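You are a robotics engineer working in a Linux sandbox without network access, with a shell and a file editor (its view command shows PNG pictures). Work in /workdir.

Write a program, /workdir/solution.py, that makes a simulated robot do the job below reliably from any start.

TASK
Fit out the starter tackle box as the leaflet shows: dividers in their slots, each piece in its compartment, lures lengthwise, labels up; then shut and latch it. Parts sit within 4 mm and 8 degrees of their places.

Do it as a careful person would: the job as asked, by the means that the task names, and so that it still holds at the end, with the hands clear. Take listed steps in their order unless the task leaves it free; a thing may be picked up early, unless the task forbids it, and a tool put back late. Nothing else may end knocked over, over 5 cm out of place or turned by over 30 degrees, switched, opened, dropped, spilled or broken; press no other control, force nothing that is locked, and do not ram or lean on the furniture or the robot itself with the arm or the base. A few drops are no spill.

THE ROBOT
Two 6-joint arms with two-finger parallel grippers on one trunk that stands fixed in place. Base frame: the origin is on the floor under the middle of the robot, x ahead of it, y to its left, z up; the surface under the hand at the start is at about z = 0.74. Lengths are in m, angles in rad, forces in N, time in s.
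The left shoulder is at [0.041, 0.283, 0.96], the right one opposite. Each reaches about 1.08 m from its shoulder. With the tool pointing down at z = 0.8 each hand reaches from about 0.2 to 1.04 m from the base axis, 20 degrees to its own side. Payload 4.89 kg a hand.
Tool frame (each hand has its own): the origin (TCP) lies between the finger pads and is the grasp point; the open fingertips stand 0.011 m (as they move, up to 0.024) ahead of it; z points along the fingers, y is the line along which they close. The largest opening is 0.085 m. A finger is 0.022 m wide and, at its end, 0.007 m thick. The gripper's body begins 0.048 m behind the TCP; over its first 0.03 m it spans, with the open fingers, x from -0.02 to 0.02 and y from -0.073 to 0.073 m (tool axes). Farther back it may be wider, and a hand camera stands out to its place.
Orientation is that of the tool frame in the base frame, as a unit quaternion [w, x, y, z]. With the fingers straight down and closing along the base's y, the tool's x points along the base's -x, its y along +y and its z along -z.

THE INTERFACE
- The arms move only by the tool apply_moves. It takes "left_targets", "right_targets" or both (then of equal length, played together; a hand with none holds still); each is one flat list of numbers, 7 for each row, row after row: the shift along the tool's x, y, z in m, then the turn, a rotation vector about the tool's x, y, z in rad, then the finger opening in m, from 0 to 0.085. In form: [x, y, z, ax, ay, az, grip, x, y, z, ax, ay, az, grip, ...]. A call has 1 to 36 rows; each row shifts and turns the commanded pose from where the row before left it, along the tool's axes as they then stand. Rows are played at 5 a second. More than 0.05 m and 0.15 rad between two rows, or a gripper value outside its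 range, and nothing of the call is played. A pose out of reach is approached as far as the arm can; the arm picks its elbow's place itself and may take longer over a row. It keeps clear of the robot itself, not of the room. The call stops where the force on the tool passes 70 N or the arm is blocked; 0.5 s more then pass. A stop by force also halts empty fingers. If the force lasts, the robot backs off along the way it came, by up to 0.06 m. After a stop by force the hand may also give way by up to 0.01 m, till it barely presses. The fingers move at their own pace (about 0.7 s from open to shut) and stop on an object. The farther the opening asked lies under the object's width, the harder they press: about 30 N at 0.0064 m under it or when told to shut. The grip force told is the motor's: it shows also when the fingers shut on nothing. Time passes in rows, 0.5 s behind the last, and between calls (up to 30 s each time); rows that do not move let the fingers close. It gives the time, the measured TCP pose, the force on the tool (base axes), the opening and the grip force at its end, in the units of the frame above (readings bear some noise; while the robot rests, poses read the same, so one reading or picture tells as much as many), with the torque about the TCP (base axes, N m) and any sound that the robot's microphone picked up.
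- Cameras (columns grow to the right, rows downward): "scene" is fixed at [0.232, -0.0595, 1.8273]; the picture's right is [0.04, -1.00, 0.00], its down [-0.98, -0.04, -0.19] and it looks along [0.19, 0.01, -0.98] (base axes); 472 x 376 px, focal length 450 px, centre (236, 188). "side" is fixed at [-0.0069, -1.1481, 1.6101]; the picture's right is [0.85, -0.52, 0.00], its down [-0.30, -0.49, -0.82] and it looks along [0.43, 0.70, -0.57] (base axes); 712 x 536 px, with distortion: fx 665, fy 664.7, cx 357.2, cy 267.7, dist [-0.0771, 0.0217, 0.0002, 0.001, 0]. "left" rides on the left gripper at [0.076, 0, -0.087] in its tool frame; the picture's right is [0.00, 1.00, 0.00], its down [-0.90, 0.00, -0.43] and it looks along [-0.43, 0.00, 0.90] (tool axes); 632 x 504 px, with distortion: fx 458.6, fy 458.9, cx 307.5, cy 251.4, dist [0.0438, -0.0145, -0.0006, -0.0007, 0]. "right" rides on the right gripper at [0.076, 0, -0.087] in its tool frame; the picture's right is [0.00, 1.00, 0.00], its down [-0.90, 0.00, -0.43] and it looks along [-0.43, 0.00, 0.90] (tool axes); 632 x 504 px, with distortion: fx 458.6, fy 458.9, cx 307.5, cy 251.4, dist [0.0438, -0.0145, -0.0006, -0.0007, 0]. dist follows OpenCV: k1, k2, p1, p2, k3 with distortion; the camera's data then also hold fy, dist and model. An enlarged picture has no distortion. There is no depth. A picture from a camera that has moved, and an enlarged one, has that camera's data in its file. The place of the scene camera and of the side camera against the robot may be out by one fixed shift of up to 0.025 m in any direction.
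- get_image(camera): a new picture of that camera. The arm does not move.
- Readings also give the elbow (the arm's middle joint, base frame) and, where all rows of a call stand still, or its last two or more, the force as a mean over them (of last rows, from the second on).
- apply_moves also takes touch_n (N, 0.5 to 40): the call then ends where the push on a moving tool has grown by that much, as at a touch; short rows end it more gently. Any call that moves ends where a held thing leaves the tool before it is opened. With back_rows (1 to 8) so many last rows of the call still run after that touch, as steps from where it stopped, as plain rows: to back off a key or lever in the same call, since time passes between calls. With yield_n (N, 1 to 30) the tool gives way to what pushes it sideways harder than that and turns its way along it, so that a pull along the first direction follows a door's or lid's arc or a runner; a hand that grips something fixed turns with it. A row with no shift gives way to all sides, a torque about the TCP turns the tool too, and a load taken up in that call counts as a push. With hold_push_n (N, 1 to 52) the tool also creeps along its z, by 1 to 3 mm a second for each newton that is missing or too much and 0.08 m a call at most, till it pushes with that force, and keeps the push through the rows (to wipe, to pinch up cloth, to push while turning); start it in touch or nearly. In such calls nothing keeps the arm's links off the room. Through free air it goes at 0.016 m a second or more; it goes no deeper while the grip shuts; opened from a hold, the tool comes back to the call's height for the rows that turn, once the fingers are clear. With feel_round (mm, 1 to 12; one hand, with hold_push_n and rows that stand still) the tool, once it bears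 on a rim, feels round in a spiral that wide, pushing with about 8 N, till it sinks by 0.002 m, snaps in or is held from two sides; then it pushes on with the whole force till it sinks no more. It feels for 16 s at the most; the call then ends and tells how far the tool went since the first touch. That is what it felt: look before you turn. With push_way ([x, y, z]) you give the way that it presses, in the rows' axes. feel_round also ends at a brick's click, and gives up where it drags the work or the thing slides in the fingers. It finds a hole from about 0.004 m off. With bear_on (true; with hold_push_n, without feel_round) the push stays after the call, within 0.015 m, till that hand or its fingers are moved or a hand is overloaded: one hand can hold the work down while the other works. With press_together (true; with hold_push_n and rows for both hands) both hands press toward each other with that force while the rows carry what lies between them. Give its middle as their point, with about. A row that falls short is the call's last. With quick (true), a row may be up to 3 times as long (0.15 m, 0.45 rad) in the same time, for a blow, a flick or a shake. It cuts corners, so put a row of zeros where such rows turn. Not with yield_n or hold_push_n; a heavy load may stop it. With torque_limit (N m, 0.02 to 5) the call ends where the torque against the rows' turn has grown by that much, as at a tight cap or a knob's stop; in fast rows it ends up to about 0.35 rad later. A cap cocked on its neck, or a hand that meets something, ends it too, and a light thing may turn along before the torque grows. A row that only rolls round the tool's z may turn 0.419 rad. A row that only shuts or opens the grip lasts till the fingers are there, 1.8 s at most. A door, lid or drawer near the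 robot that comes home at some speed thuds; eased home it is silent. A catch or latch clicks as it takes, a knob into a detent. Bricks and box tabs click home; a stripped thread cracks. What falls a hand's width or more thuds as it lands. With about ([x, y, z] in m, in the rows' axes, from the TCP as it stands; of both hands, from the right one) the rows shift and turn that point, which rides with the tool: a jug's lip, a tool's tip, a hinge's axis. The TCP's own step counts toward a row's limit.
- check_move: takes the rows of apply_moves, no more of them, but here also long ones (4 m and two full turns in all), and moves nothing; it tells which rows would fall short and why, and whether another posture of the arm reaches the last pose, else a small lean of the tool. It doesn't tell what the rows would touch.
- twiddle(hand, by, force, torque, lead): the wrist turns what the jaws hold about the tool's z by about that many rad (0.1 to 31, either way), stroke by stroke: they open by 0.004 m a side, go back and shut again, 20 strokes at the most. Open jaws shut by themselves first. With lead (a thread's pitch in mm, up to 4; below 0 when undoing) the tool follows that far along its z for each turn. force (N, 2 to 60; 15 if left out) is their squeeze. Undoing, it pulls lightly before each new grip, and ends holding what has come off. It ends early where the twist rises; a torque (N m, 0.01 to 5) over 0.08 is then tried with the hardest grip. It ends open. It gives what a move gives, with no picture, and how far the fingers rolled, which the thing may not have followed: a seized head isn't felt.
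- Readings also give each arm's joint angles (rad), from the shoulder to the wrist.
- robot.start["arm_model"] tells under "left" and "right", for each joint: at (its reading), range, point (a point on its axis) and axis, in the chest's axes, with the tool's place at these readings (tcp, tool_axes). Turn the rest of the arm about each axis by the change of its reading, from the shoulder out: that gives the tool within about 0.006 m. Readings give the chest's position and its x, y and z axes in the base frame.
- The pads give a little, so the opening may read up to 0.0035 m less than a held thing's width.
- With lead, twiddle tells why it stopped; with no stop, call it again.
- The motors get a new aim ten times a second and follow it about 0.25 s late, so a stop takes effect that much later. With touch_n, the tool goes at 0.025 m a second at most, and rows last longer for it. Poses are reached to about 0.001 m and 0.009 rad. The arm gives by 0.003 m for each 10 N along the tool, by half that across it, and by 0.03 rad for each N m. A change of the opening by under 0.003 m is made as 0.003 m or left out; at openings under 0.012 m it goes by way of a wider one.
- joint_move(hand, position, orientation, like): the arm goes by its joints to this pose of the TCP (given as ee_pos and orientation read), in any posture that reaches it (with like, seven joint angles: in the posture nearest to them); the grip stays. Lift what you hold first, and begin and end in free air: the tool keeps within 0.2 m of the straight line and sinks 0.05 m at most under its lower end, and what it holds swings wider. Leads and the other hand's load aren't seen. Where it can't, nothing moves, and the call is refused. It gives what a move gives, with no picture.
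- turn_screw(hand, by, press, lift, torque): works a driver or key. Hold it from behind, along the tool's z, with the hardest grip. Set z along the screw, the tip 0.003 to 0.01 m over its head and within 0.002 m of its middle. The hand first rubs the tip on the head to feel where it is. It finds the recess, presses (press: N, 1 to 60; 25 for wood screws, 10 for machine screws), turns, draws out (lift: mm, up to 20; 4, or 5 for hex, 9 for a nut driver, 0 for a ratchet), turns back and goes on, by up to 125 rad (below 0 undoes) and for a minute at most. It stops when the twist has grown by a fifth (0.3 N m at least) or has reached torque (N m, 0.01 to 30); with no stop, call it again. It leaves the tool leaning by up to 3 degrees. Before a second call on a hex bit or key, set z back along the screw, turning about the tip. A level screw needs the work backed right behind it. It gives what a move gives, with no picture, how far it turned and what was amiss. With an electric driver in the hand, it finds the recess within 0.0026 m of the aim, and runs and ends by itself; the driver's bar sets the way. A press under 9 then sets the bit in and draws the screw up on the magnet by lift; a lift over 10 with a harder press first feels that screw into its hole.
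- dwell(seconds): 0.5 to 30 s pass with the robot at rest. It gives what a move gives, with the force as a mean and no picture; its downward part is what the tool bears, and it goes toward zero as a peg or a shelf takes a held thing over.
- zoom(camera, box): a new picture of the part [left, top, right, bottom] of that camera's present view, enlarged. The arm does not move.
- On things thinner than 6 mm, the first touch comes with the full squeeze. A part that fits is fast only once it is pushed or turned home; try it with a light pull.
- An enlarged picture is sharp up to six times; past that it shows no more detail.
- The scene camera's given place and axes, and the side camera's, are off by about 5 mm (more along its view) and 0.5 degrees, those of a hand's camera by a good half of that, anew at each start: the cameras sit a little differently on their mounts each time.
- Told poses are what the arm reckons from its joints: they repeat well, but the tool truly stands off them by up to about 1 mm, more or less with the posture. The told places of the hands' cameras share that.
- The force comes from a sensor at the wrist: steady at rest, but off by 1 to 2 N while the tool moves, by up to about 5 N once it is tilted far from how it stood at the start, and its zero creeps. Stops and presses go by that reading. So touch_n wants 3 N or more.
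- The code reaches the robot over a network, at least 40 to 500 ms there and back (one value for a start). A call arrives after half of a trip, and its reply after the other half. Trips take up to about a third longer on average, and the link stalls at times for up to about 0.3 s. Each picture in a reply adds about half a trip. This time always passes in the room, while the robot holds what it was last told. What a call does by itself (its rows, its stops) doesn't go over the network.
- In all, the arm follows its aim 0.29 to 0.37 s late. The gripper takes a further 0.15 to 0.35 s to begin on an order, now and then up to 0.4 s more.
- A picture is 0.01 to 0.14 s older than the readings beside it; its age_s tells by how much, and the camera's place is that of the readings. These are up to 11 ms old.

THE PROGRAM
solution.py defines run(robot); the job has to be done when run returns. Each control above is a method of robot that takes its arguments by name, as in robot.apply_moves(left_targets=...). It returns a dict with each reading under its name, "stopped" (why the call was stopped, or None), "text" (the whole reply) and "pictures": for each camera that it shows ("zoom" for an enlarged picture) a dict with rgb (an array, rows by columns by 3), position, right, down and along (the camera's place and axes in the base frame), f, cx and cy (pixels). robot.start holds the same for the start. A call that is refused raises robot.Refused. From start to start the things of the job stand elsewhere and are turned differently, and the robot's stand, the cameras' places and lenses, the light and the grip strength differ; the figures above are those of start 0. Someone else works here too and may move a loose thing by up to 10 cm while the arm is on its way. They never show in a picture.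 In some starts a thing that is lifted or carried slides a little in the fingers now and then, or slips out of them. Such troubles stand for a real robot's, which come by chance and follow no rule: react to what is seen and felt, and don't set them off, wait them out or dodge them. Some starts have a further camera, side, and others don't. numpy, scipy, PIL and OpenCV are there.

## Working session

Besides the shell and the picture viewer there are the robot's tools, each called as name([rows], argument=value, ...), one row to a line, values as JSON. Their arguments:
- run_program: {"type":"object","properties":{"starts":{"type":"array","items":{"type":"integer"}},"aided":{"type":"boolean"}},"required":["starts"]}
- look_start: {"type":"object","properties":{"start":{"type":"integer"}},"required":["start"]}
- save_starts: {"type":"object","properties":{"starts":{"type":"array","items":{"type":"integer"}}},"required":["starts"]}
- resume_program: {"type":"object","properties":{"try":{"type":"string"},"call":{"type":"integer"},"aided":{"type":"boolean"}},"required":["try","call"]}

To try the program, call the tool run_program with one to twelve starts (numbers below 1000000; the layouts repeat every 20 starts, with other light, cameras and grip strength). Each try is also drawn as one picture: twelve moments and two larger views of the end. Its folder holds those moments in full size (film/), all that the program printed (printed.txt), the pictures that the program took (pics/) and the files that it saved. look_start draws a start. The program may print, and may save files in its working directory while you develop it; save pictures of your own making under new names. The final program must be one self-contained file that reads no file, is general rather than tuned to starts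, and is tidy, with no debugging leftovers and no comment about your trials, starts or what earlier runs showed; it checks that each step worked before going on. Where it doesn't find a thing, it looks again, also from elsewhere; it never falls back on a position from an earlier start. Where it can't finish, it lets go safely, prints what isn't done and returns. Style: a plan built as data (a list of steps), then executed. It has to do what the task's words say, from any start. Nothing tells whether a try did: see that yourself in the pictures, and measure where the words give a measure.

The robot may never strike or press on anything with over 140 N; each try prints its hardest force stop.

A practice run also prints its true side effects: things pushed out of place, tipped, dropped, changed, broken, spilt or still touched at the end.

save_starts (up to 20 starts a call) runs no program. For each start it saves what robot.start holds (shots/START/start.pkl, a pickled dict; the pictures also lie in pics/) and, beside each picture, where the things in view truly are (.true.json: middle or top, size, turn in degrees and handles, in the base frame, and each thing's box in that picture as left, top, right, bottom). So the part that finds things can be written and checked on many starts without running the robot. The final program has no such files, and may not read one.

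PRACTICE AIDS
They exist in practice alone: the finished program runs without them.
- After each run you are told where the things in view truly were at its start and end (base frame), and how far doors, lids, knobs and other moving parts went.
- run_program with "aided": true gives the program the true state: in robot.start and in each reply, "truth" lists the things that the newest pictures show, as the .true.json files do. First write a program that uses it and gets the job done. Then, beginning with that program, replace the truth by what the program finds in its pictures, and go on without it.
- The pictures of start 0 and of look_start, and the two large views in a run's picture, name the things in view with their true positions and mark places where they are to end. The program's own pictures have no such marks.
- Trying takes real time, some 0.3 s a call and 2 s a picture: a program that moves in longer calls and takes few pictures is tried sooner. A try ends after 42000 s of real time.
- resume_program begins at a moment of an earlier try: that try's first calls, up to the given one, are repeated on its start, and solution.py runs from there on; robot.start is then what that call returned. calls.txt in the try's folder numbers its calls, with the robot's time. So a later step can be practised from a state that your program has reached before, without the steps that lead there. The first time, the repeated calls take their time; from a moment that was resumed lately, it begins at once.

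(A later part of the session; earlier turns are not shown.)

```bash
cd /workdir && cat src/22_box.py src/24_survey.py src/26_close.py
```

```text
# ---------------------------------------------------------------- seeing the box

def rim_edges():
    """Short pieces of the rim's edges: u, v, the normal away from the wall, and whether
    the edge is part of the box's outline."""
    half_u, half_v = BOX_HALF
    edges = []
    for u in (-0.101, -0.091, -0.081, -0.070, -0.0415, -0.0315, -0.005):
        for x, s in product((u, -u), (-1, 1)):
            edges += [(x, v + s * WALL / 2, 0, s, False) for v in (-0.0305, 0.0305)]
            edges.append((x, s * (half_v - WALL), 0, -s, False))
            if s < 0 or abs(x) < 0.04:
                edges.append((x, s * half_v, 0, s, True))
    for v, shift, s in product(CHANNELS.values(), (-0.020, -0.010, 0, 0.010, 0.020), (-1, 1)):
        edges += [(s * (half_u - WALL), v + shift, -s, 0, False), (s * half_u, v + shift, s, 0, True)]
    edges = np.array(edges, float)
    level = np.zeros(len(edges))
    return np.c_[edges[:, :2], level + RIM], np.c_[edges[:, 2:4], level], edges[:, 4] > 0


RIM_POINTS, RIM_NORMALS, RIM_OUTER = rim_edges()


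def trace_rim(picture, box, search=0.012, scales=(1.0,)):
    """Finds the rim's edges near where `box` puts them: (edge numbers, pixels, weights)."""
    step = 0.0002
    offsets = np.arange(-search - 0.012, search + 0.012, step)
    tangents = np.cross(RIM_NORMALS, [0, 0, 1])
    points = (RIM_POINTS[:, None, None] + offsets[:, None, None] * RIM_NORMALS[:, None, None]
              + np.linspace(-0.004, 0.004, 11)[:, None] * tangents[:, None, None])
    colours, free = picture.sample(box.world(points))
    slopes = ndimage.gaussian_filter1d(colours.mean(2), 1.5, axis=1, order=1) * 5
    redder = slopes[..., 0] - slopes[..., 1]
    outline = 1.5 * redder + np.minimum(0.5 * slopes[..., 1], 1.5 * redder)
    response = np.where(RIM_OUTER[:, None], outline, -slopes[..., 1])
    facing = ((box.local(picture.position) - RIM_POINTS) * RIM_NORMALS).sum(1) > -0.003
    visible = ndimage.minimum_filter1d(free.all(2), 9, axis=1) & ~(RIM_OUTER & facing)[:, None]
    response = np.where(visible, response, 0)
    # The outline counts double, since the foot of a wall looks like an inner edge.
    soft = ndimage.gaussian_filter1d(np.clip(response, -0.1, 0.25), 1.5, axis=1) * (1 + RIM_OUTER[:, None])

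    lever = (np.cross([0, 0, 1], RIM_POINTS) * RIM_NORMALS).sum(1)
    radial = (RIM_POINTS * RIM_NORMALS).sum(1)
    shifts = np.arange(-search, search, step)
    number = np.arange(len(lever))
    best = (-np.inf, None)
    for yaw, scale in product(np.arange(-0.07, 0.071, 0.005), scales):
        expected = yaw * lever + (scale - 1) * radial
        total = 0
        for axis in (0, 1):
            tried = expected + shifts[:, None] * RIM_NORMALS[:, axis]
            index = np.clip(np.round((tried - offsets[0]) / step).astype(int), 0, len(offsets) - 1)
            scores = soft[number, index] @ abs(RIM_NORMALS[:, axis])
            expected = expected + shifts[scores.argmax()] * RIM_NORMALS[:, axis]
            total += scores.max()
        if total > best[0]:
            best = total, expected

    found, places, weights = [], [], []
    for k, centre in enumerate(np.round((best[1] - offsets[0]) / step).astype(int)):
        if 6 <= centre < len(offsets) - 6 and visible[k, centre - 6:centre + 7].all():
            index = centre - 5 + response[k, centre - 5:centre + 6].argmax()
            if abs(index - centre) < 5 and response[k, index] > 0.06:
                offset = offsets[index] + step * peak_offset(response[k], index)
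                found.append(k)
                places.append(RIM_POINTS[k] + offset * RIM_NORMALS[k])
                weights.append(min(1.0, response[k, index] / 0.25))
    pixels = picture.project(box.world(np.reshape(places, (-1, 3))))
    return np.array(found, int), pixels, np.array(weights)


def rim_errors(picture, trace, box):
    found, pixels, _ = trace
    seen = box.local(picture.slide(picture.position + picture.rays(pixels), TABLE + RIM))
    return ((seen - RIM_POINTS[found]) * RIM_NORMALS[found]).sum(1)


def shows_outline(picture, box):
    """Whether the table begins where the walls should end, at least at one side of the box.
    Dividers and inner walls have edges much like theirs."""
    shares = []
    for normal, across in (([1, 0, 0], [0, 1, 0]), ([-1, 0, 0], [0, 1, 0]), ([0, -1, 0], [1, 0, 0])):
        normal, steps = np.array(normal), np.linspace(-0.9, 0.9, 19)
        rim = np.r_[BOX_HALF, RIM] * (normal + UP + np.outer(steps[normal[0] ** 2 + abs(steps) > 0.35], across))
        facing = (box.local(picture.position) - rim[0]) @ normal > 0
        wall, wall_free = picture.tones(box.world(rim - WALL / 2 * normal))
        table, table_free = picture.tones(box.world(rim + 0.003 * normal - facing * RIM * UP))
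        fitting = (likeness(wall, "rim") * likeness(table, "table"))[wall_free & table_free]
        shares.append(fitting.mean() if len(fitting) >= 3 else np.inf)
    return min(shares[:2]) < np.inf and min(shares) > 0.4


def fit_box(picture, box, search=0.012):
    """The box's pose from a picture that shows enough of its rim, else None."""
    for reach in (search, 0.003):
        trace = trace_rim(picture, box, reach)
        if len(trace[0]) < 20:
            return None
        fit = least_squares(lambda p: rim_errors(picture, trace, box.shifted(*p)) * trace[2] / 3e-4,
                            np.zeros(3), loss="cauchy", x_scale=[1e-3, 1e-3, 1e-2])
        box = box.shifted(*fit.x)
    good = trace[0][abs(rim_errors(picture, trace, box)) < 0.0006]
    across, along = (abs(RIM_NORMALS[good, :2]) > 0).sum(0)
    enough = across >= 5 and along >= 16 and len(good) > 0.6 * len(trace[0])
    return box if enough and shows_outline(picture, box) else None


def calibrate(pictures, box):
    """One camera's correction and the box's pose, from views of the box all round.
    Also gives the share of the edges that agree with them."""
    fix = np.zeros(6)
    spread = np.r_[0.004, 0.004, 0.006, [0.007] * 3]
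    for search, scales in ((0.016, np.arange(0.94, 1.061, 0.005)), (0.006, (0.99, 0.995, 1, 1.005, 1.01)),
                           (0.003, (1.0,))):
        traces = [trace_rim(picture, box, search, scales) for picture in pictures]
        views = [(p, trace) for p, trace in zip(pictures, traces) if len(trace[0]) >= 20]
        if len(views) < 3:
            return fix, box, 0.0

        def errors(values):
            for picture in pictures:
                picture.correct(values[:6])
            return np.concatenate([rim_errors(picture, trace, box.shifted(*values[6:]))
                                   for picture, trace in views])

        def misfits(values, tolerance):
            # Stray edges count little, and no edge in full, since those of one view err alike.
            edges = 0.3 * tolerance * np.arctan(errors(values) * weights / tolerance)
            return np.r_[edges, values[:6] / spread]

        weights = np.concatenate([trace[2] for _, trace in views]) / 4e-4
        values = np.r_[fix, 0, 0, 0]
        for tolerance in (5, 1):
            values = least_squares(misfits, values, x_scale=np.r_[spread, 0.004, 0.004, 0.02], args=[tolerance]).x
        agreeing = np.mean(abs(errors(values)) < 0.0007)
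        fix, box = values[:6], box.shifted(*values[6:])
    return fix, box, agreeing


# ---------------------------------------------------------------- finding things from afar

class Chart:
    """Several pictures laid together as a plan of the table."""

    def __init__(self, pictures, centre=(0.65, -0.05), half=(0.50, 0.75), step=0.003):
        self.pictures, self.step = pictures, step
        self.points = Frame(*centre, 0).world(grid(*half, step, 0))
        self.wanted = np.ones(self.points.shape[:2], bool)
        self.levels = {}

    def layer(self, colours, height):
        """How much of the colours shows at a height, and how well each place is seen."""
        if height not in self.levels:
            self.levels[height] = [p.tones(self.points + [0, 0, height]) for p in self.pictures]
        views = self.levels[height]
        count = sum(free.astype(np.float32) for _, free in views)
        total = sum(likeness(tones, *np.atleast_1d(colours)) * free for tones, free in views)
        return total / np.maximum(count, 1), np.minimum(count, 1)

    def match(self, model, yaws=(0.0,)):
        """The best place for a model, and its score. The model is a list of
        (colour, height, points, weight); unseen points count for nothing."""
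        layers = [self.layer(colour, height) for colour, height, _, _ in model]
        best = (None, -np.inf)
        for yaw in yaws:
            score = 0
            for (share, _), (_, _, points, weight) in zip(layers, model):
                cells = np.round(points @ spin(yaw)[:2, :2].T / self.step).astype(int)
                reach = abs(cells).max()
                kernel = np.zeros((2 * reach + 1,) * 2, np.float32)
                np.add.at(kernel, tuple((cells + reach).T), weight / len(cells))
                score = score + cv2.filter2D(share, -1, kernel, borderType=cv2.BORDER_CONSTANT)
            score = np.where(self.wanted, score, -1)
            index = np.unravel_index(score.argmax(), score.shape)
            if score[index] > best[1]:
                best = Frame(*self.points[index][:2], yaw), float(score[index])
        return best

    def rule_out(self, frame, half):
        self.wanted &= ~Frame(*frame.xy, frame.yaw).covers(self.points, half)


def patch(half_u, half_v, centre=(0.0, 0.0)):
    return grid(half_u, half_v, 0.001, 0)[..., :2].reshape(-1, 2) + centre


def oval_band(half_u, half_v, inner, outer):
    """Points between two ovals, `inner` and `outer` wider than the given one."""
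    points = patch(half_u + outer, half_v + outer)
    inside = [np.hypot(*(points / (np.array([half_u, half_v]) + max(more, 1e-4 - half_v))).T) <= 1
              for more in (inner, outer)]
    return points[inside[1] & ~inside[0]]


def frame_band(half, inner, outer):
    points = patch(*(half + outer))
    return points[(abs(points) > half + inner).any(1)]


def find_table(chart):
    """The middle of the table top, and half its size."""
    wood, seen = chart.layer("wood", 0.0)
    x, y = chart.points[:, 0, 0], chart.points[0, :, 1]
    middle = abs(y) < 0.45
    near = x[np.argmax(wood[:, middle].sum(1) > 0.4 * np.maximum(seen[:, middle].sum(1), 20))]
    front = (x > near) & (x < near + 0.3)
    across = y[wood[front].mean(0) > 0.3]
    centre, half = np.array([[near + TABLE_DEPTH / 2, (across.max() + across.min()) / 2],
                             [TABLE_DEPTH / 2, np.ptp(across) / 2]])
    return Frame(*centre, 0), half


def find_leaflet(chart):
    model = [(colour, z, patch(0.008, 0.014, (x, y)), 1 / len(LEAFLET_MARKS))
             for colour, x, y, z in LEAFLET_MARKS]
    return chart.match(model, np.arange(-0.8, 0.8, 0.02))


def find_box(chart, yaws=np.arange(-np.pi, np.pi, 0.05)):
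    model = [("olive", RIM, patch(*BOX_HALF), 0.7), ("olive", RIM, frame_band(BOX_HALF, 0.004, 0.03), -0.7),
             ("orange", 0.02, patch(0.025, 0.012, (0, -0.113)), 0.3)]
    return chart.match(model, yaws)


def find_wooden(chart, half):
    """The rack or the bar, whose wood is redder than the table's."""
    model = [("rack", 0.015, patch(*half), 1.0), ("rack", 0.015, frame_band(half, 0.005, 0.02), -1.0),
             ("wood", 0.015, patch(*half), -1.0)]
    return chart.match(model, np.arange(-np.pi, 0, 0.04))


def find_part(chart, part):
    if part is DIVIDER:
        return chart.match([(GLARING.colours, 0.015, patch(0.008, 0.008), 1.0)])
    half = np.array([part.length, part.width]) * ((0.42, 0.36) if part.kind == "lure" else 0.5)
    model = [(part.colours, 0.015, oval_band(*half, -1, -0.001), 1.0),
             (part.colours, 0.015, oval_band(*half, 0.006, 0.016), -1.5)]
    return chart.match(model, np.arange(0, np.pi, 0.15) if part.kind == "lure" else (0.0,))


# ---------------------------------------------------------------- fitting a part closely

# The least rating, and the least share of its colour, by which a part is recognised.
LEAST_FIT = {"tin": (0.3, 0.2), "lure": (0.45, 0.4), "ball": (0.58, 0.3), "divider": (0.4, 0.45)}
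# A search in all six ways that a pose can be off.
LOOSE = np.array([0.006] * 3 + [0.2] * 3)


def circle(radius, count=24):
    return radius * unit(np.arange(count) * 2 * np.pi / count)


def surface(part):
    """Points on a part's outside (a lure's without its hooks and lip), in its own frame."""
    half = np.array([part.length, part.width, part.height]) / 2
    if part.kind == "divider":
        points = np.array(list(product((-1, 1), repeat=3))) * half
    elif part.kind == "tin":
        points = np.array([[x, y, z] for x, y in circle(half[0]) for z in (-half[2], half[2])])
    elif part.kind == "ball":
        points = half[[0, 0, 0]] * [[x, y, np.sin(up)] for up in np.linspace(-1.5, 1.5, 21) for x, y in circle(np.cos(up))]
    else:
        places, radii = np.array(LURE_BODIES[part.length]) / 1000
        points = np.array([[x, y + part.axis, z * half[2] / radii.max()]
                           for x, radius in zip(places, radii) for y, z in circle(radius, 16)])
    return points + [0, 0, half[2]]


def silhouette(picture, points, count=56):
    """Evenly spread points of a convex body's outline, and the outward directions there."""
    pixels = picture.project(points).astype(np.float32)
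    corners = cv2.convexHull(pixels, returnPoints=False).ravel()
    corners = np.r_[corners, corners[0]]
    run = np.r_[0, np.cumsum(np.linalg.norm(np.diff(pixels[corners], axis=0), axis=1))]
    spots = (np.arange(count) + 0.5) * run[-1] / count
    outline = np.stack([np.interp(spots, run, points[corners, axis]) for axis in range(3)], -1)
    sides = np.diff(points[corners], axis=0)[np.clip(np.searchsorted(run, spots) - 1, 0, len(run) - 2)]
    outward = np.cross(sides, outline - picture.position)
    return outline, outward / (np.linalg.norm(outward, axis=1, keepdims=True) + 1e-12)


def displaced(points, centre, changes):
    """The points under each of several shifts and turns about the centre."""
    spun = np.einsum("nij,...j->n...i", turn(changes[:, 3:]), points - centre)
    return centre + spun + changes[:, :3].reshape(-1, *[1] * (points.ndim - 1), 3)


def changed(part, frame, change):
    return frame_about(part, centre_of(part, frame) + change[:3], turn(change[3:]) @ frame.axes)


def seen_mean(values, free, least=0.6):
    """The mean over what is in view, lowered if that is less than the share `least`."""
    return (values * free).sum(-1) / np.maximum(free.sum(-1), least * free.shape[-1])


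def colour_step(picture, part, inner, outer):
    """How clearly the part's colour ends between pairs of points (1 is clear), and
    whether both are in view."""
    tint, light, free = picture.tints(np.stack([inner, outer]))
    off = np.min([np.linalg.norm(tint - TINTS[colour], axis=-1) for colour in part.colours], axis=0)
    step = (off[1] - off[0]) / (off[1] + off[0] + 0.15) + part.relief * (light[0] - light[1])
    return step / (0.4 + part.relief / 2), free.all(0)


def rate_outline(picture, part, frame, changes, reach):
    """For each change of the pose, from -1 to 1: does the part's colour end at its outline?"""
    outline, outward = silhouette(picture, frame.world(surface(part)))
    inner, outer = (displaced(outline + out * outward, centre_of(part, frame), changes)
                    for out in (-min(reach, 0.4 * part.width), reach))
    step, free = colour_step(picture, part, inner, outer)
    return seen_mean(np.clip(step, -1, 1), free)


def rate_label(picture, part, frame, changes, _):
    """For each change of the pose, from -1 to 1: does the label's ring show?"""
    probes = frame.world([np.c_[circle(part.ring + more, 40), np.full(40, part.height)]
                          for more in (0, -0.0011, 0.0011)])
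    _, light, free = picture.tints(displaced(probes, centre_of(part, frame), changes))
    light = -light if "yellow" in part.colours else light
    return seen_mean(np.clip((light[:, 0] - light[:, 1:].max(1)) / 0.25, -0.3, 1), free.all(1))


def rate_border(picture, part, frame, changes, reach):
    """For each change of the pose, from -1 to 1: does the lid's white border show?"""
    corners = np.array([[-1, 1], [-1, -1], [1, -1], [1, 1]]) * (BOX_HALF - 0.002)
    corners = frame.world(np.c_[corners, np.full(4, 0.75 * part.height)])
    sides = np.repeat(np.diff(corners, axis=0), 16, axis=0)
    border = np.repeat(corners[:3], 16, axis=0) + sides * np.tile(np.linspace(0.03, 0.97, 16), 3)[:, None]
    across = np.cross(sides, border - picture.position)
    across *= (0.003 + reach) / np.linalg.norm(across, axis=1, keepdims=True)
    probes = border + np.array([0, -1, 1])[:, None, None] * across
    tint, light, free = picture.tints(displaced(probes, centre_of(part, frame), changes))
    white = light - np.linalg.norm(tint, axis=-1)
    rating = np.clip((white[:, 0] - np.maximum(white[:, 1:].max(1), -0.9)) / 0.25, -0.3, 1)
    return seen_mean(rating, free.all(1), 0.25)


def fit_part(pictures, part, frame, spread, rate=rate_outline):
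    """The pose near `frame` that fits the pictures best, and its rating. `spread` bounds
    the search: shifts along and turns about the base's axes."""
    chance, spread = np.random.default_rng(0), np.array(spread, float)
    for count in (2500, 600, 400, 300, 200, 200):
        changes = chance.uniform(-1, 1, (count, 6)) * spread
        changes[0] = 0
        reach = np.clip(0.4 * spread[0], 0.0008, 0.003)
        ratings = np.mean([rate(picture, part, frame, changes, reach) for picture in pictures], axis=0)
        best = changes[np.argsort(-ratings)[:1 if count > 200 else 4]].mean(0)
        frame = changed(part, frame, best)
        spread /= 2.2
    return frame, ratings.max()


def polish(pictures, part, frame, spread):
    """Brings a part's outline onto the nearest edges of its colour, by least squares."""
    spread = np.array(spread, float)
    for reach in (0.003, 0.002, 0.0012, 0.0012):
        offsets, slopes, wanted = np.linspace(-reach, reach, 31), [], []
        for picture in pictures:
            outline, outward = silhouette(picture, frame.world(surface(part)), 100)
            probes = outline + offsets[:, None, None] * outward
            step, free = colour_step(picture, part, probes - 0.0006 * outward, probes + 0.0006 * outward)
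            peak = np.maximum(step - 0.6 * step.max(0), 0) + 1e-9
            weight = np.clip(2 * step.max(0) - 0.5, 0, 1) * free.all(0) / 4e-4
            slopes.append(np.c_[outward, np.cross(outline - centre_of(part, frame), outward)] * weight[:, None])
            wanted.append(offsets @ peak / peak.sum(0) * weight)
        slopes, wanted = np.concatenate(slopes) * spread, np.concatenate(wanted)
        fit = least_squares(lambda share: np.r_[slopes @ share - wanted, share], np.zeros(6), loss="cauchy")
        frame = changed(part, frame, fit.x * spread)
    return frame


def rating_of(pictures, part, frame):
    return np.mean([rate_outline(picture, part, frame, np.zeros((1, 6)), 0.001) for picture in pictures])


def colour_share(picture, part, frame):
    """How much of what shows of the part has its colour."""
    centre = centre_of(part, frame)
    outline, _ = silhouette(picture, frame.world(surface(part)))
    tones, free = picture.tones(np.concatenate([centre + (outline - centre) * k for k in (0.5, 0.7)]))
    return seen_mean(likeness(tones, *part.colours), free)


def fit_upright(pictures, part, frame, reach):
    """Fits a part that stands or lies the right way up: its pose and the rating."""
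    spread = [reach, reach, 0, 0, 0, {"lure": 25 * reach, "divider": 12 * reach}.get(part.kind, 0)]
    starts = [frame, frame.shifted(0, 2 * part.axis, np.pi)] if part.kind == "lure" else [frame]
    rate = {"tin": rate_label, "ball": rate_edges}.get(part.kind, rate_outline)
    return max((fit_part(pictures, part, start, spread, rate) for start in starts), key=lambda fit: fit[1])


def shaded(part):
    """How a piece looks on the box's dark floor, where orange dividers tint what is white."""
    return part._replace(colours=("cream",) if part.colours == ("white",) else part.colours, relief=0.8)


def recognise(pictures, part, frame, reach):
    """The pose of a part that is the right way up within reach of `frame`, else None."""
    frame, rating = fit_upright(pictures, part, frame, reach)
    share = np.mean([colour_share(picture, part, frame) for picture in pictures])
    least_rating, least_share = LEAST_FIT[part.kind]
    return frame if rating > least_rating and share > least_share else None


def carve(pictures, part, place):
    """The biggest lump of space round a place that has the part's colour from all sides."""
    points = np.stack([place.world(grid(0.09, 0.09, 0.002, z - place.level)) for z in np.arange(0, 0.08, 0.002)])
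    views = [picture.tones(points) for picture in pictures]
    against = sum((1 - likeness(tones, *part.colours)) * free for tones, free in views)
    lumps, _ = ndimage.label((against < 0.5) & (sum(free * 1 for _, free in views) > 1))
    return points[lumps == 1 + np.bincount(lumps.ravel(), minlength=2)[1:].argmax()]


def fit_divider(pictures, lump, level):
    """A divider's pose however it lies, from the lump that shows it; else None. Most
    likely it lies flat on what is under it, which is `level` over the table."""
    centre, axes = lump.mean(0), np.linalg.eigh(np.cov(lump.T))[1][:, [2, 0, 1]]
    axes *= np.linalg.det(axes)
    flat = spin(np.arctan2(axes[1, 0], axes[0, 0])) @ turn([np.pi / 2, 0, 0])
    starts = [(centre, axes @ turn([roll, 0, 0]), LOOSE, 0.0) for roll in ALL_ROUND[:6]]
    starts.append((np.r_[centre[:2], TABLE + level + DIVIDER.width / 2], flat, LOOSE * [1, 1, 0, 0, 0, 1], 0.08))
    best = (0.0, None)
    for centre, axes, spread, favour in starts:
        frame, _ = fit_part(pictures, GLARING, frame_about(DIVIDER, centre, axes), 2 * spread)
        frame = polish(pictures, GLARING, polish(pictures, GLARING, frame, spread), spread)
        rating, centre = rating_of(pictures, GLARING, frame) + favour, centre_of(DIVIDER, frame)
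        if rating > max(best[0], 0.5 + favour) and centre[2] > TABLE + level - 0.003:
            axes = frame.axes * ([1, 1, 1] if frame.axes[2, 2] > 0 else [-1, 1, -1])
            best = rating, frame_about(DIVIDER, centre, axes if axes[2, 1] > 0 else axes * [-1, -1, 1])
    return best[1]


def slot_error(picture, place):
    """How far from where it belongs a divider's top edge shows, at the worse of its ends."""
    side = np.copysign(DIVIDER.width / 2, -place.local(picture.position)[1])
    edge = place.world([[along, side, DIVIDER.height] for along in np.linspace(-0.023, 0.023, 16)])
    outward = np.cross(place.axes[:, 0], edge - picture.position)
    outward /= np.linalg.norm(outward, axis=1, keepdims=True) * np.sign(side)
    offsets = np.arange(-0.008, 0.008, 0.0002)
    logs, free = picture.sample(edge + offsets[:, None, None] * outward)
    orange = np.exp(logs - picture.table) @ [1, -1, 0]
    fading = -ndimage.gaussian_filter1d(orange, 2, axis=0, order=1)
    halves = seen_mean(fading.reshape(-1, 2, 8), free.reshape(-1, 2, 8), 0.5)
    return abs(offsets[halves.argmax(0)]).max() if halves.max(0).min() > 0.015 else np.inf


def lid_frame(box, angle):
    centre = box.world(lid_point(angle, 0, HINGE[0]))
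    return frame_about(LID, centre, box.axes @ turn([-angle, 0, 0]))


def lid_rating(picture, box, angle):
    """How well the lid shows at about that angle."""
    spread = [0.004, 0.004, 0.004, 0.04, 0.04, 0.04]
    return fit_part([picture], LID, lid_frame(box, angle), spread, rate_border)[1]


def fit_shut_box(picture, box, reach):
    """The shut box's pose from its lid, else None."""
    lid, rating = fit_part([picture], LID, lid_frame(box, 0.0), [reach, reach, 0, 0, 0, 4 * reach], rate_border)
    return Frame(*lid.xy, lid.yaw) if rating > 0.6 else None


def shows(picture, colour, points):
    """The share of the points that have the colour."""
    tones, free = picture.tones(points)
    return seen_mean(likeness(tones, colour), free)


def is_latched(picture, box):
    hook, flap = (box.world(grid(0.02, 0.001, 0.001, z).reshape(-1, 3) + [0, v, 0])
                  for v, z in ((-0.091, 0.047), (-0.119, 0.018)))
    return shows(picture, "orange", hook) > 0.5 > shows(picture, "orange", flap)
```

```bash
cd /workdir && cat src/28_fallen.py src/30_motion.py src/35_poses.py
```

```text
# ---------------------------------------------------------------- finding a piece that has fallen

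RADIAL = np.c_[circle(1, 28), np.zeros(28)]
# How much a piece's colours count beside its edges, and the least rating by which it is
# found; plain colours are the most easily mistaken.
COLOUR_WEIGHT = 0.4
LEAST_FALLEN = {"pink": 0.33, "blue": 0.52, "green": 0.52, "purple": 0.52, "red": 0.52,
                "yellow": 0.6, "dark": 0.6, "white": 0.72}


def edges_of(picture, part, frame):
    """Points on the edges that a piece shows to a picture, and the directions across them."""
    if not part.rims:
        return silhouette(picture, frame.world(surface(part)))
    radial = np.tile(RADIAL, (len(part.rims), 1))
    radii, heights = np.repeat([rim[:2] for rim in part.rims], len(RADIAL), axis=0).T
    points = radial * radii[:, None] + heights[:, None] * UP
    sight = frame.local(picture.position) - points
    shown = ((sight * radial).sum(1) > 0) | (heights == part.height * (sight[0, 2] > 0))
    across = np.cross(np.cross(UP, radial), sight)[shown] @ frame.axes.T
    return frame.world(points[shown]), across / np.linalg.norm(across, axis=1, keepdims=True)


def skin_of(picture, part, frame):
    """The patches of a piece that a picture sees: colours, points, and each point's share."""
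    if not part.rims:
        centre, (outline, _) = centre_of(part, frame), silhouette(picture, frame.world(surface(part)), 20)
        return [(part.colours, np.concatenate([centre + (outline - centre) * k for k in (0.4, 0.75)]),
                 np.full(40, 1 / 40))]
    patches = [(part.rims[0][2], 0.018 * RADIAL, -UP, 0.01),
               (part.rims[-1][2], 0.018 * RADIAL + part.height * UP, UP, 0.01)]
    patches += [(colour, radius * RADIAL + (low + high) / 2 * UP, RADIAL, high - low)
                for (radius, low, colour), (_, high, _) in zip(part.rims, part.rims[1:])]
    sight = frame.local(picture.position) - part.height / 2 * UP
    areas = np.array([np.maximum(normal @ sight, np.zeros(len(RADIAL))) * size for *_, normal, size in patches])
    return [((colour,), frame.world(points[area > 0]), area[area > 0] / areas.sum())
            for (colour, points, *_), area in zip(patches, areas) if area.any()]


def rate_skin(picture, part, frame, changes):
    """For each change of the pose, from 0 to 1: do the piece's colours show?"""
    rating = 0
    for colours, points, shares in skin_of(picture, part, frame):
        tones, free = picture.tones(displaced(points, centre_of(part, frame), changes))
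        rating = rating + (likeness(tones, *colours) * free) @ shares
    return rating


def rate_edges(picture, part, frame, changes, reach):
    """For each change of the pose: do the piece's edges show, and its colours between them?"""
    centre, (points, across) = centre_of(part, frame), edges_of(picture, part, frame)
    along = np.cross(across, points - picture.position)
    along /= np.linalg.norm(along, axis=1, keepdims=True)
    logs, free = picture.sample(displaced(points + reach * np.array([across, -across, along, -along]), centre, changes))
    steps = np.linalg.norm(logs[:, ::2] - logs[:, 1::2], axis=-1)
    rating = seen_mean((steps[:, 0] - steps[:, 1]) / (steps.sum(1) + 0.3), free.all(1), 0.75)
    return rating + COLOUR_WEIGHT * rate_skin(picture, part, frame, changes)


class Ballot:
    """Lets a picture vote for the centres at which a piece may lie."""

    def __init__(self, picture, part, centres):
        self.picture, self.part = picture, part
        self.pixels = (picture.project(centres) / 2).astype(np.float32)
        slopes = cv2.Sobel(picture.logs, -1, 1, 0) + 1j * cv2.Sobel(picture.logs, -1, 0, 1)
        edges = (slopes ** 2).sum(-1) / ((abs(slopes) ** 2).sum(-1) + 0.5)
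        layers = {"straight": edges.real, "slanting": edges.imag}
        for colours in [rim[2:] for rim in part.rims] or [part.colours]:
            layers[colours] = 0.7 * COLOUR_WEIGHT * likeness(tones_of(*picture.tint_of(picture.logs)), *colours)
        self.layers = {key: cv2.pyrDown(cv2.GaussianBlur(np.float32(layer * picture.free), (0, 0), 1.5))
                       for key, layer in layers.items()}

    def votes(self, frame):
        """How well each centre suits the piece if it is turned as in `frame`."""
        project, votes = self.picture.project, 0
        edges, across = edges_of(self.picture, self.part, frame)
        ways = (project(edges + 1e-4 * across) - project(edges)) @ [1, 1j]
        ways = (ways / abs(ways)) ** 2 / len(ways)
        for key, points, weights in [("straight", edges, ways.real), ("slanting", edges, ways.imag),
                                     *skin_of(self.picture, self.part, frame)]:
            cells = np.round((project(points) - project(centre_of(self.part, frame))) / 2).astype(int)
            reach = abs(cells).max()
            kernel = np.zeros((2 * reach + 1,) * 2)
            np.add.at(kernel, tuple((cells + reach).T[::-1]), weights)
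            votes = votes + cv2.filter2D(self.layers[key], -1, kernel, borderType=cv2.BORDER_CONSTANT)
        return cv2.remap(votes, self.pixels, None, cv2.INTER_LINEAR)


def attitude(yaw, tilt):
    """Axes whose x is raised by `tilt` and whose y stays level."""
    return spin(yaw) @ turn([0, -tilt, 0])


def attitudes(part):
    """A coarse choice of the ways in which a piece may be turned."""
    if part.kind == "lure":
        return [attitude(yaw, tilt) for yaw in np.arange(24) * np.pi / 12 for tilt in (-0.8, -0.4, 0, 0.4, 0.8)]
    return [attitude(yaw, tilt) for tilt in ALL_ROUND[:7 if part.rims else 1]
            for yaw in np.linspace(0, 2 * np.pi, max(1, round(16 * np.sin(tilt))), endpoint=False)]


def underside(part, axes):
    """How far under its centre a part reaches when it is turned so."""
    return -((surface(part) - part.height / 2 * UP) @ axes[2]).min()


def likely_poses(pictures, part, place, solids):
    """The poses round a place for which the pictures vote most, outside the solid things."""
    floor = Frame(*place.xy, 0)
    centres = np.stack([floor.world(grid(0.08, 0.08, 0.002, z)).reshape(-1, 3) for z in np.arange(0.008, 0.06, 0.003)])
    clear = gap_to_blocks(centres[..., None, :], solids) > part.height / 2 - 0.004
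    ballots, poses = [Ballot(picture, part, centres) for picture in pictures], []
    for axes in attitudes(part):
        votes = sum(ballot.votes(frame_about(part, floor.world(0.025 * UP), axes)) for ballot in ballots)
        votes *= clear & (centres[..., 2] > TABLE + underside(part, axes) - 0.004)
        for _ in range(4 if part.kind == "ball" else 1):
            centre = centres.reshape(-1, 3)[votes.argmax()]
            poses.append((votes.max(), frame_about(part, centre, axes)))
            votes[np.linalg.norm(centres - centre, axis=-1) < 0.01] = 0
    return [frame for _, frame in sorted(poses, key=lambda entry: -entry[0])[:6]]


def label_rating(pictures, part, frame):
    """How well a tin's label shows; middling if it is turned away from all the pictures."""
    facing = [picture for picture in pictures if frame.local(picture.position)[2] > 0.04]
    return fit_part(facing, part, frame, LOOSE / 3, rate_label)[1] if facing else 0.35


def hooks_rating(picture, part, frame, side):
    """How well the shank of the tail hook shows, as a thin line, on one side of a lure."""
    along = np.linspace(-0.032, -0.019, 14) - (part.length - 0.073) / 5
    lines = np.broadcast_arrays(along, side * np.arange(0.0085, 0.0166, 0.0004)[:, None], part.height / 2)
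    logs, free = picture.sample(frame.world(np.stack(lines, -1)))
    logs = logs.mean(1)
    return free.all() * np.sqrt(max(((logs[3:-3] - logs[:-6]) * (logs[3:-3] - logs[6:])).sum(1).max(), 0))


def squared_up(part, frame, ground):
    """The same pose without the turns that make no difference, and lying flat or on edge
    if it nearly does. `ground` tells the level of what is under a place."""
    x, _, z = frame.axes.T
    centre = centre_of(part, frame)
    yaw, tilt = (np.arctan2(-z[1], -z[0]), np.arccos(z[2])) if part.rims else (frame.yaw, np.arcsin(x[2]))
    square = attitude(yaw, np.round(tilt / (np.pi / 2)) * np.pi / 2)
    lowest = TABLE + ground(Frame(*centre[:2], 0)) + underside(part, square)
    if abs(wrap(4 * tilt)) < 1 and centre[2] < lowest + 0.004:
        return frame_about(part, np.r_[centre[:2], lowest], square)
    return frame_about(part, centre, attitude(yaw, tilt))


def is_plausible(pictures, part, frame, solids):
    """A piece shows some of its colours, and is not inside something else."""
    colours = np.mean([rate_skin(picture, part, frame, np.zeros((1, 6))) for picture in pictures])
    return colours > 0.2 and gap_to_blocks(centre_of(part, frame)[None], solids) > part.height / 2 - 0.005


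def fit_fallen(pictures, part, place, solids, ground):
    """A piece near a place, however it lies: the piece with its hooks on the side on which
    they show, and its pose or else None."""
    def fit(start):
        return fit_part(pictures, body, start, [0.005] * 3 + [0.3 * (part.kind != "ball")] * 3, rate_edges)

    body = shaded(part)._replace(axis=0.0)
    fits = [found for found in map(fit, likely_poses(pictures, body, place, solids))
            if is_plausible(pictures, body, found[0], solids)]
    frame, rating = max(fits, key=lambda found: found[1], default=(None, 0))
    if rating < LEAST_FALLEN[part.colours[0]]:
        return part, None
    if part.rims:
        fits = (frame, rating), fit(changed(body, frame, np.r_[0, 0, 0, np.pi * frame.axes[:, 0]]))
        frame, _ = max(fits, key=lambda found: found[1] + 0.5 * label_rating(pictures, body, found[0]))
    frame = squared_up(body, frame, ground)
    if part.kind == "lure":
        side = max((-1, 1), key=lambda side: sum(hooks_rating(picture, body, frame, side) for picture in pictures))
        part = part._replace(axis=-side * abs(part.axis))
    return part, frame_of(frame.world([0, -part.axis, 0]), frame.axes)


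# ---------------------------------------------------------------- motion

NO_LOAD = np.zeros((0, 4))


class Arms:
    """Moves the hands through tool poses and keeps track of where they were told to be."""

    def __init__(self, robot):
        self.robot, self.reading = robot, robot.start
        self.aim = {hand: self.measured(hand) for hand in HANDS}
        self.grip = {hand: min(0.085, self.gap(hand)) for hand in HANDS}
        self.load = dict.fromkeys(HANDS, NO_LOAD)

    def measured(self, hand):
        w, x, y, z = self.reading[hand + "_orientation"]
        axes = Rotation.from_quat([x, y, z, w]).as_matrix()
        return unwound(hand, pose_of(self.reading[hand + "_ee_pos"], axes))

    def gap(self, hand):
        return max(0.0, self.reading[hand + "_finger_gap"])

    def holds(self, hand):
        return self.gap(hand) > 0.0012 and self.reading[hand + "_finger_force"] > 6

    def force(self, hand):
        return np.array(self.reading[hand + "_wrist_force"])

    def shape(self, hand, poses, opening=None):
        """Room to the arm's limits, and the balls of the links and of the hand with its load.
        Opened wider, the hand has none."""
        room, _, links = arm_shape(hand, poses)
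        opening = max(self.gap(hand), self.grip[hand]) if opening is None else opening
        load = self.load[hand] if opening < self.gap(hand) + 0.001 else NO_LOAD
        return room, links, placed(np.r_[hand_shape(opening), load], poses)

    def clearance(self, hand, poses, blocks, opening=None, partner=None):
        """Least distance, for each pose, to the blocks and to the other arm (at `partner`,
        if given); negative where the pose is out of reach."""
        poses = np.atleast_2d(poses)
        other = other_hand(hand)
        room, links, tool = self.shape(hand, poses, opening)
        balls = np.concatenate([links, tool], 1)
        partner = self.aim[other] if partner is None else partner
        others = np.concatenate(self.shape(other, partner[None])[1:], 1)[0]
        gaps = [gap_to_block(balls, block) for block in blocks]
        gaps.append(gap_between(balls[:, balls[0, :, 3] > 0.006], others[others[:, 3] > 0.006]))
        gaps.append(gap_between(tool[:, :7], links[:, :14]) - 0.01)
        gaps.append(tool[..., 0].min(1) - 0.19)
        return np.where(room > 0, np.min(gaps, axis=0), room - 0.1)

    def play(self, paths, grips=None, rest=0, **options):
        """Plays the hands' poses, a row each, then `rest` still rows. A grip is one opening
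        or one for each pose. Tells why it stopped, if it did."""
        count = max(len(path) for path in paths.values()) + rest
        rows = {}
        for hand, path in paths.items():
            track = np.array([self.aim[hand], *path, *[path[-1]] * (count - len(path))])
            axes = tool_axes(track)
            shifts = np.einsum("nji,nj->ni", axes[:-1], np.diff(track[:, :3], axis=0))
            turns = Rotation.from_matrix(axes[:-1].transpose(0, 2, 1) @ axes[1:]).as_rotvec()
            openings = np.atleast_1d((grips or {}).get(hand, self.grip[hand]))
            self.grip[hand] = float(openings[-1])
            rows[hand] = np.c_[shifts, turns, np.pad(openings, (0, count - len(openings)), "edge")]
        for first in range(0, count, 36):
            targets = {hand + "_targets": rows[hand][first:first + 36].ravel().tolist()
                       for hand in rows}
            self.reading = self.robot.apply_moves(**targets, **options)
            if self.reading["stopped"]:
                break
        for hand, path in paths.items():
            self.settle(hand, path[-1])
        return self.reading["stopped"]

    def settle(self, hand, goal):
        """After a stop, or short of the goal, the aim is where the tool has got to."""
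        here = self.measured(hand)
        here[5] = goal[5] + wrap(here[5] - goal[5]) if abs(wrap(here[5] - goal[5])) < 1 else here[5]
        pressing = np.linalg.norm(self.force(hand)) > 4 and not self.reading["stopped"]
        self.aim[hand] = np.array(goal)
        if self.reading["stopped"] or np.linalg.norm((here - goal)[:3]) > (0.015 if pressing else 0.003):
            self.aim[hand][:3] = here[:3]
        if np.linalg.norm((here - goal)[3:]) > (0.1 if pressing else 0.02):
            self.aim[hand][3:] = here[3:]

    def line(self, hand, *goals, step=0.048, swing=0.145, grip=None, rest=0, **options):
        """Straight through the goals. Tells why it stopped, if it did."""
        path = between([self.aim[hand], *goals], step, swing)
        return self.play({hand: path}, None if grip is None else {hand: grip}, rest, **options)

    def set_grip(self, hand, opening):
        self.line(hand, self.aim[hand], grip=float(np.clip(opening, 0, 0.085)))

    def rise(self, hand, height, **options):
        return self.line(hand, moved(self.aim[hand], [0, 0, height]), **options)

    def feel_in(self, hand):
        """Presses down and feels round until what the hand holds sinks in."""
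        still = [0, 0, 0, 0, 0, 0, self.grip[hand]]
        self.reading = self.robot.apply_moves(**{hand + "_targets": still * 2}, hold_push_n=8, feel_round=3,
                                              push_way=(-tool_axes(self.aim[hand])[2]).tolist())
        self.aim[hand][:3] = self.measured(hand)[:3]

    def route(self, hand, goal, blocks, opening=None, partner=None):
        """The shortest of some simple ways to the goal that keeps clear of everything."""
        start, goal = self.aim[hand], unwound(hand, goal)
        ends = self.clearance(hand, np.array([start, goal]), blocks, opening, partner)
        if ends[1] < 0:
            return None

        def at(tool, z):
            return np.r_[tool[:2], max(z, tool[2]), tool[3:]]

        def upright(tool):
            return np.r_[tool[:3], 0, 0, tool[5]]

        ways = [[start, goal]]
        for z in (0.88, 0.93, 0.98, 1.04, 1.10, 1.16):
            a, b = at(start, z), at(goal, z)
            ways += [[start, a, b, goal], [start, a, goal], [start, b, goal]]
            for x, y in product((0.42, 0.58), (-0.1, -0.3)):
                hub = np.r_[x, y * mirror(hand)[1], z, 0, 0]
                ways += [[start, a, np.r_[hub, (a[5] + b[5]) / 2], b, goal],
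                         [start, a, np.r_[hub, a[5]], np.r_[hub, b[5]], b, goal]]
            a, b = backed(start, 0.06), backed(goal, 0.06)
            ways.append([start, a, at(upright(a), z), at(upright(b), z), b, goal])
        ways.sort(key=lambda way: len(between(way)))
        for wanted in (0.03, 0.012, 0.005):
            for way in ways:
                track = between(way, 0.02, 0.1)
                near = np.linalg.norm((track[:, None] - [start, goal]) * [1, 1, 1, 0.1, 0.1, 0.1],
                                      axis=2)
                need = np.minimum(wanted, (ends - 0.002 + 0.15 * near).min(1))
                if (self.clearance(hand, track, blocks, opening, partner) >= need).all():
                    return way
        return None

    def travel(self, hand, goal, blocks, grip, rest, near):
        opening = max(self.gap(hand), grip or 0)
        way = self.route(hand, goal, blocks, opening)
        if way is None:
            raise Trouble(f"no clear way for the {hand} hand")
        stopped = self.line(hand, *way[1:], grip=grip, rest=rest)
        if stopped or np.linalg.norm((self.aim[hand] - way[-1])[:3]) > near:
            raise Trouble(f"the {hand} hand did not get there: {stopped}")


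def other_hand(hand):
    return HANDS[hand == "left"]


# ---------------------------------------------------------------- where the hands go

Fork = namedtuple("Fork", "hand side flip low high")
Grasp = namedtuple("Grasp", "name hand turn lean way fork lid", defaults=[0, None, LID_OPEN])
Load = namedtuple("Load", "shape frame tool")

HOVER = 0.07
MEETING = np.array([0.52, 0.0, 1.06])
LEANS = (0, 0.15, -0.15, 0.35, -0.35)
PARK = {hand: pose(np.array([0.40, -0.47, 1.10]) * mirror(hand), 0) for hand in HANDS}
# Views of the table: x, y for the left hand, y for the right hand, and lean.
SURVEY = ((0.44, 0.36, -0.40, 0.33), (0.60, 0.36, -0.40, 0.15),
          (0.62, 0.24, -0.30, -0.2), (0.60, 0.12, -0.17, 0.15), (0.44, 0.12, -0.17, 0.33))
SURVEY_HEIGHT = 1.20
# How far the wrist may lean toward the latch and toward the hinge while it guides the lid.
FORK_LEANS = ((-0.78, 0.3), (-0.78, 0.0), (-0.65, 0.0), (-0.65, -0.15), (-0.5, -0.15),
              (-0.4, -0.3), (-0.2, 0.0), (0.0, 0.0))


def tip_height(part, lean=0.0):
    """How far over a part's foot the fingertips hold it."""
    height = part.height - part.depth
    return max(height, 0.002 + 0.011 * abs(lean)) if part.kind == "lure" else height


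def open_width(part):
    return part.width + {"divider": 0.016, "lure": 0.022, "plate": 0.009}.get(part.kind, 0.016)


def shut_width(part):
    return 0.004 if part.width > 0.012 else 0.0


def release_width(part):
    """Tins drop straightest from fingers that open wide; beside a lure there is no room."""
    return part.width + {"tin": 0.025, "ball": 0.007, "lure": 0.0022}.get(part.kind, 0.012)


def ways_to_hold(part, frame):
    """The shapes by which a part can be picked, each with its frame, the best first. A part
    that has fallen over is picked like an upright one of another shape."""
    def stand_in(kind, axes, remedy, depth=part.depth):
        length, width, height = abs(axes.T @ frame.axes) @ [part.length, part.width, part.height]
        shape = part._replace(kind=kind, length=length, width=width, height=height, depth=depth, remedy=remedy)
        return shape, frame_about(shape, centre_of(part, frame), axes)

    def pinch(along, width):
        shape = part._replace(kind="pinch", width=width, hold=0.0, remedy=SET_ASIDE)
        return shape, frame_about(shape, frame.world([along, part.axis, part.height / 2]), spin(frame.yaw))

    x, y, z = frame.axes.T
    if part.kind == "lure":
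        pinches = [pinch(part.length / 2 - 0.014, 0.021), pinch(0.0, 0.034), pinch(-0.02, 0.034)]
        return [(part, frame)] * frame.upright + pinches
    if part.kind == "divider" and y[2] > 0.5:
        return [stand_in("plate", np.c_[z, x, y], HAND_OVER, 0.005), stand_in("plate", np.c_[x, -z, y], SET_ASIDE, 0.005)]
    if part.kind != "tin" or frame.upright:
        return [(part, frame)]
    if abs(z[2]) < 0.7:
        return [stand_in("wheel", np.c_[y, z, x], HAND_OVER, depth) for depth in (0.012, 0.0055)]
    return [stand_in("tin", frame.axes, SET_ASIDE) if z[2] > 0 else stand_in("tin", np.c_[-x, y, -z], HAND_OVER)]


def grasp_turns(part):
    return ALL_ROUND if part.kind in ("tin", "ball") else (0, np.pi)


def grasp_pose(part, frame, turn_by, lean):
    """The tool pose that holds a part, turned against it by `turn_by` and leaning along its x."""
    axes = frame.axes @ tool_axes(pose([0, 0, 0], turn_by, lean * unit(turn_by)))
    return backed(pose_of(frame.world([part.hold, 0, tip_height(part, lean)]), axes), finger_tip(part.width))


def place_turns(part, turn_by, lean):
    """The turns against its place with which a part can be put there. Beside a lure the
    fingers must not lean toward the ribs."""
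    if part.kind == "lure":
        toward_head = lean * np.cos(turn_by)
        return [turn_by] if (toward_head * part.hold >= 0 if part.hold else abs(lean) < 0.17) else []
    return {"tin": ALL_ROUND, "ball": (-np.pi / 2, np.pi / 2), "divider": (0, np.pi)}[part.kind]


def drop_height(part, lean):
    """How far over the box's floor the fingers have to let a part go."""
    return RIM + 0.0015 + 0.011 * abs(lean) - FLOOR - tip_height(part) if part.kind == "tin" else 0.0


def load_shape(part, frame, tool):
    """Balls in the tool frame that cover a held part."""
    half = np.array([part.length, part.width, part.height]) / 2
    radius = {"tin": 0.012, "divider": 0.0065}.get(part.kind, half[2])
    reach = np.maximum(half - 0.7 * radius, 0) * [1, 1, part.kind == "divider"]
    points = half * UP + list(product(*(np.unique(np.linspace(-1, 1, count) * size)
                                        for count, size in zip((7, 3, 4), reach))))
    return np.c_[(frame.world(points) - tool[:3]) @ tool_axes(tool), np.full(len(points), radius)]


def carried(tool, start, end):
    """The tool pose that takes what the tool holds from one frame to another."""
    return pose_of(end.world(start.local(tool[:3])), end.axes @ start.axes.T @ tool_axes(tool))


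def stacked(tool, *rises):
    return np.array([moved(tool, [0, 0, rise]) for rise in rises])


def meeting_frames(part, taker):
    """Poses in mid-air in which a part's top is turned toward the hand that takes it over."""
    side = -mirror(taker)[1] * np.pi / 2
    for tilt, way, yaw in product((0.6, 0.8, 1.0, 1.5), (0, 0.4, -0.4), ALL_ROUND):
        axes = tool_axes(pose([0, 0, 0], yaw, tilt * unit(side + way))) * [-1, 1, -1]
        yield frame_about(part, MEETING, axes)


def fingertip_pose(point, yaw, lean):
    """The pose in which the lowest edge of the shut fingers is at a point's height."""
    return backed(pose(point + [0, 0, 0.011 * abs(lean)], yaw, lean * unit(yaw)), finger_tip(0))


def summit(part, frame):
    """The middle of what is highest on a part."""
    points = frame.world(surface(part))
    top = points[:, 2].max()
    return np.r_[points[points[:, 2] > top - 0.002, :2].mean(0), top]


def footprint(name):
    return np.array([PARTS[name].length, PARTS[name].width]) / 2


def part_block(name, frame):
    half = footprint(name)
    return upright_block(name, frame, [*-half, 0], [*half, PARTS[name].height])


def fork_track(box, fork, angles):
    """Poses and openings that keep a tab of the lid loosely between the fingers. The
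    opening changes in jerks, so it stays the same while the lid comes home."""
    poses, openings = [], []
    for angle in angles:
        lean = np.clip(angle - np.pi / 2, fork.low, fork.high)
        slant, widest = (min(abs(value - np.pi / 2 - lean), 1.0) for value in (angle, angle * (angle > 0.35)))
        openings.append(max(0.016, 0.014 * np.tan(widest) + 0.003 / np.cos(widest) + 0.004))
        tab = lid_point(angle, fork.side * TAB_U, TAB_LENGTH - 0.005 / np.cos(slant) - 0.004 * np.sin(slant))
        tool = pose(box.world(tab), box.yaw + fork.flip * np.pi, lean * unit(box.yaw + np.pi / 2))
        poses.append(backed(tool, finger_tip(openings[-1]) - 0.007))
    poses = np.array(poses)
    poses[:, 5] = unwound(fork.hand, poses[0])[5]
    return poses, np.array(openings)


def flap_track(box, hand, u, quarter):
    """Poses in which the shut fingers roll the latch's flap from open to upright."""
    angles = np.radians(np.arange(10, 91, 5))
    cos, sin = np.cos(angles), np.sin(angles)
    outmost = np.maximum(0.032 * cos + 0.0015 * sin, 0.029 * cos + 0.0075 * sin)
    heights = np.minimum(LATCH_HINGE[1] + 0.032 * sin - 0.0135, 0.034) + finger_tip(0)
    poses = np.array([pose(box.world([u, LATCH_HINGE[0] - out - 0.0125, z]), box.yaw + quarter * np.pi / 2)
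                      for out, z in zip(outmost, heights)])
    poses[:, 5] = unwound(hand, poses[0])[5]
    return poses


def backing_pose(box, hand, flip):
    """The open fingers stand behind the box's back wall."""
    point = box.world([0, BOX_HALF[1] + 0.012, 0.022 + finger_tip(0.07)])
    return unwound(hand, pose(point, box.yaw + np.pi / 2 + flip * np.pi))
```

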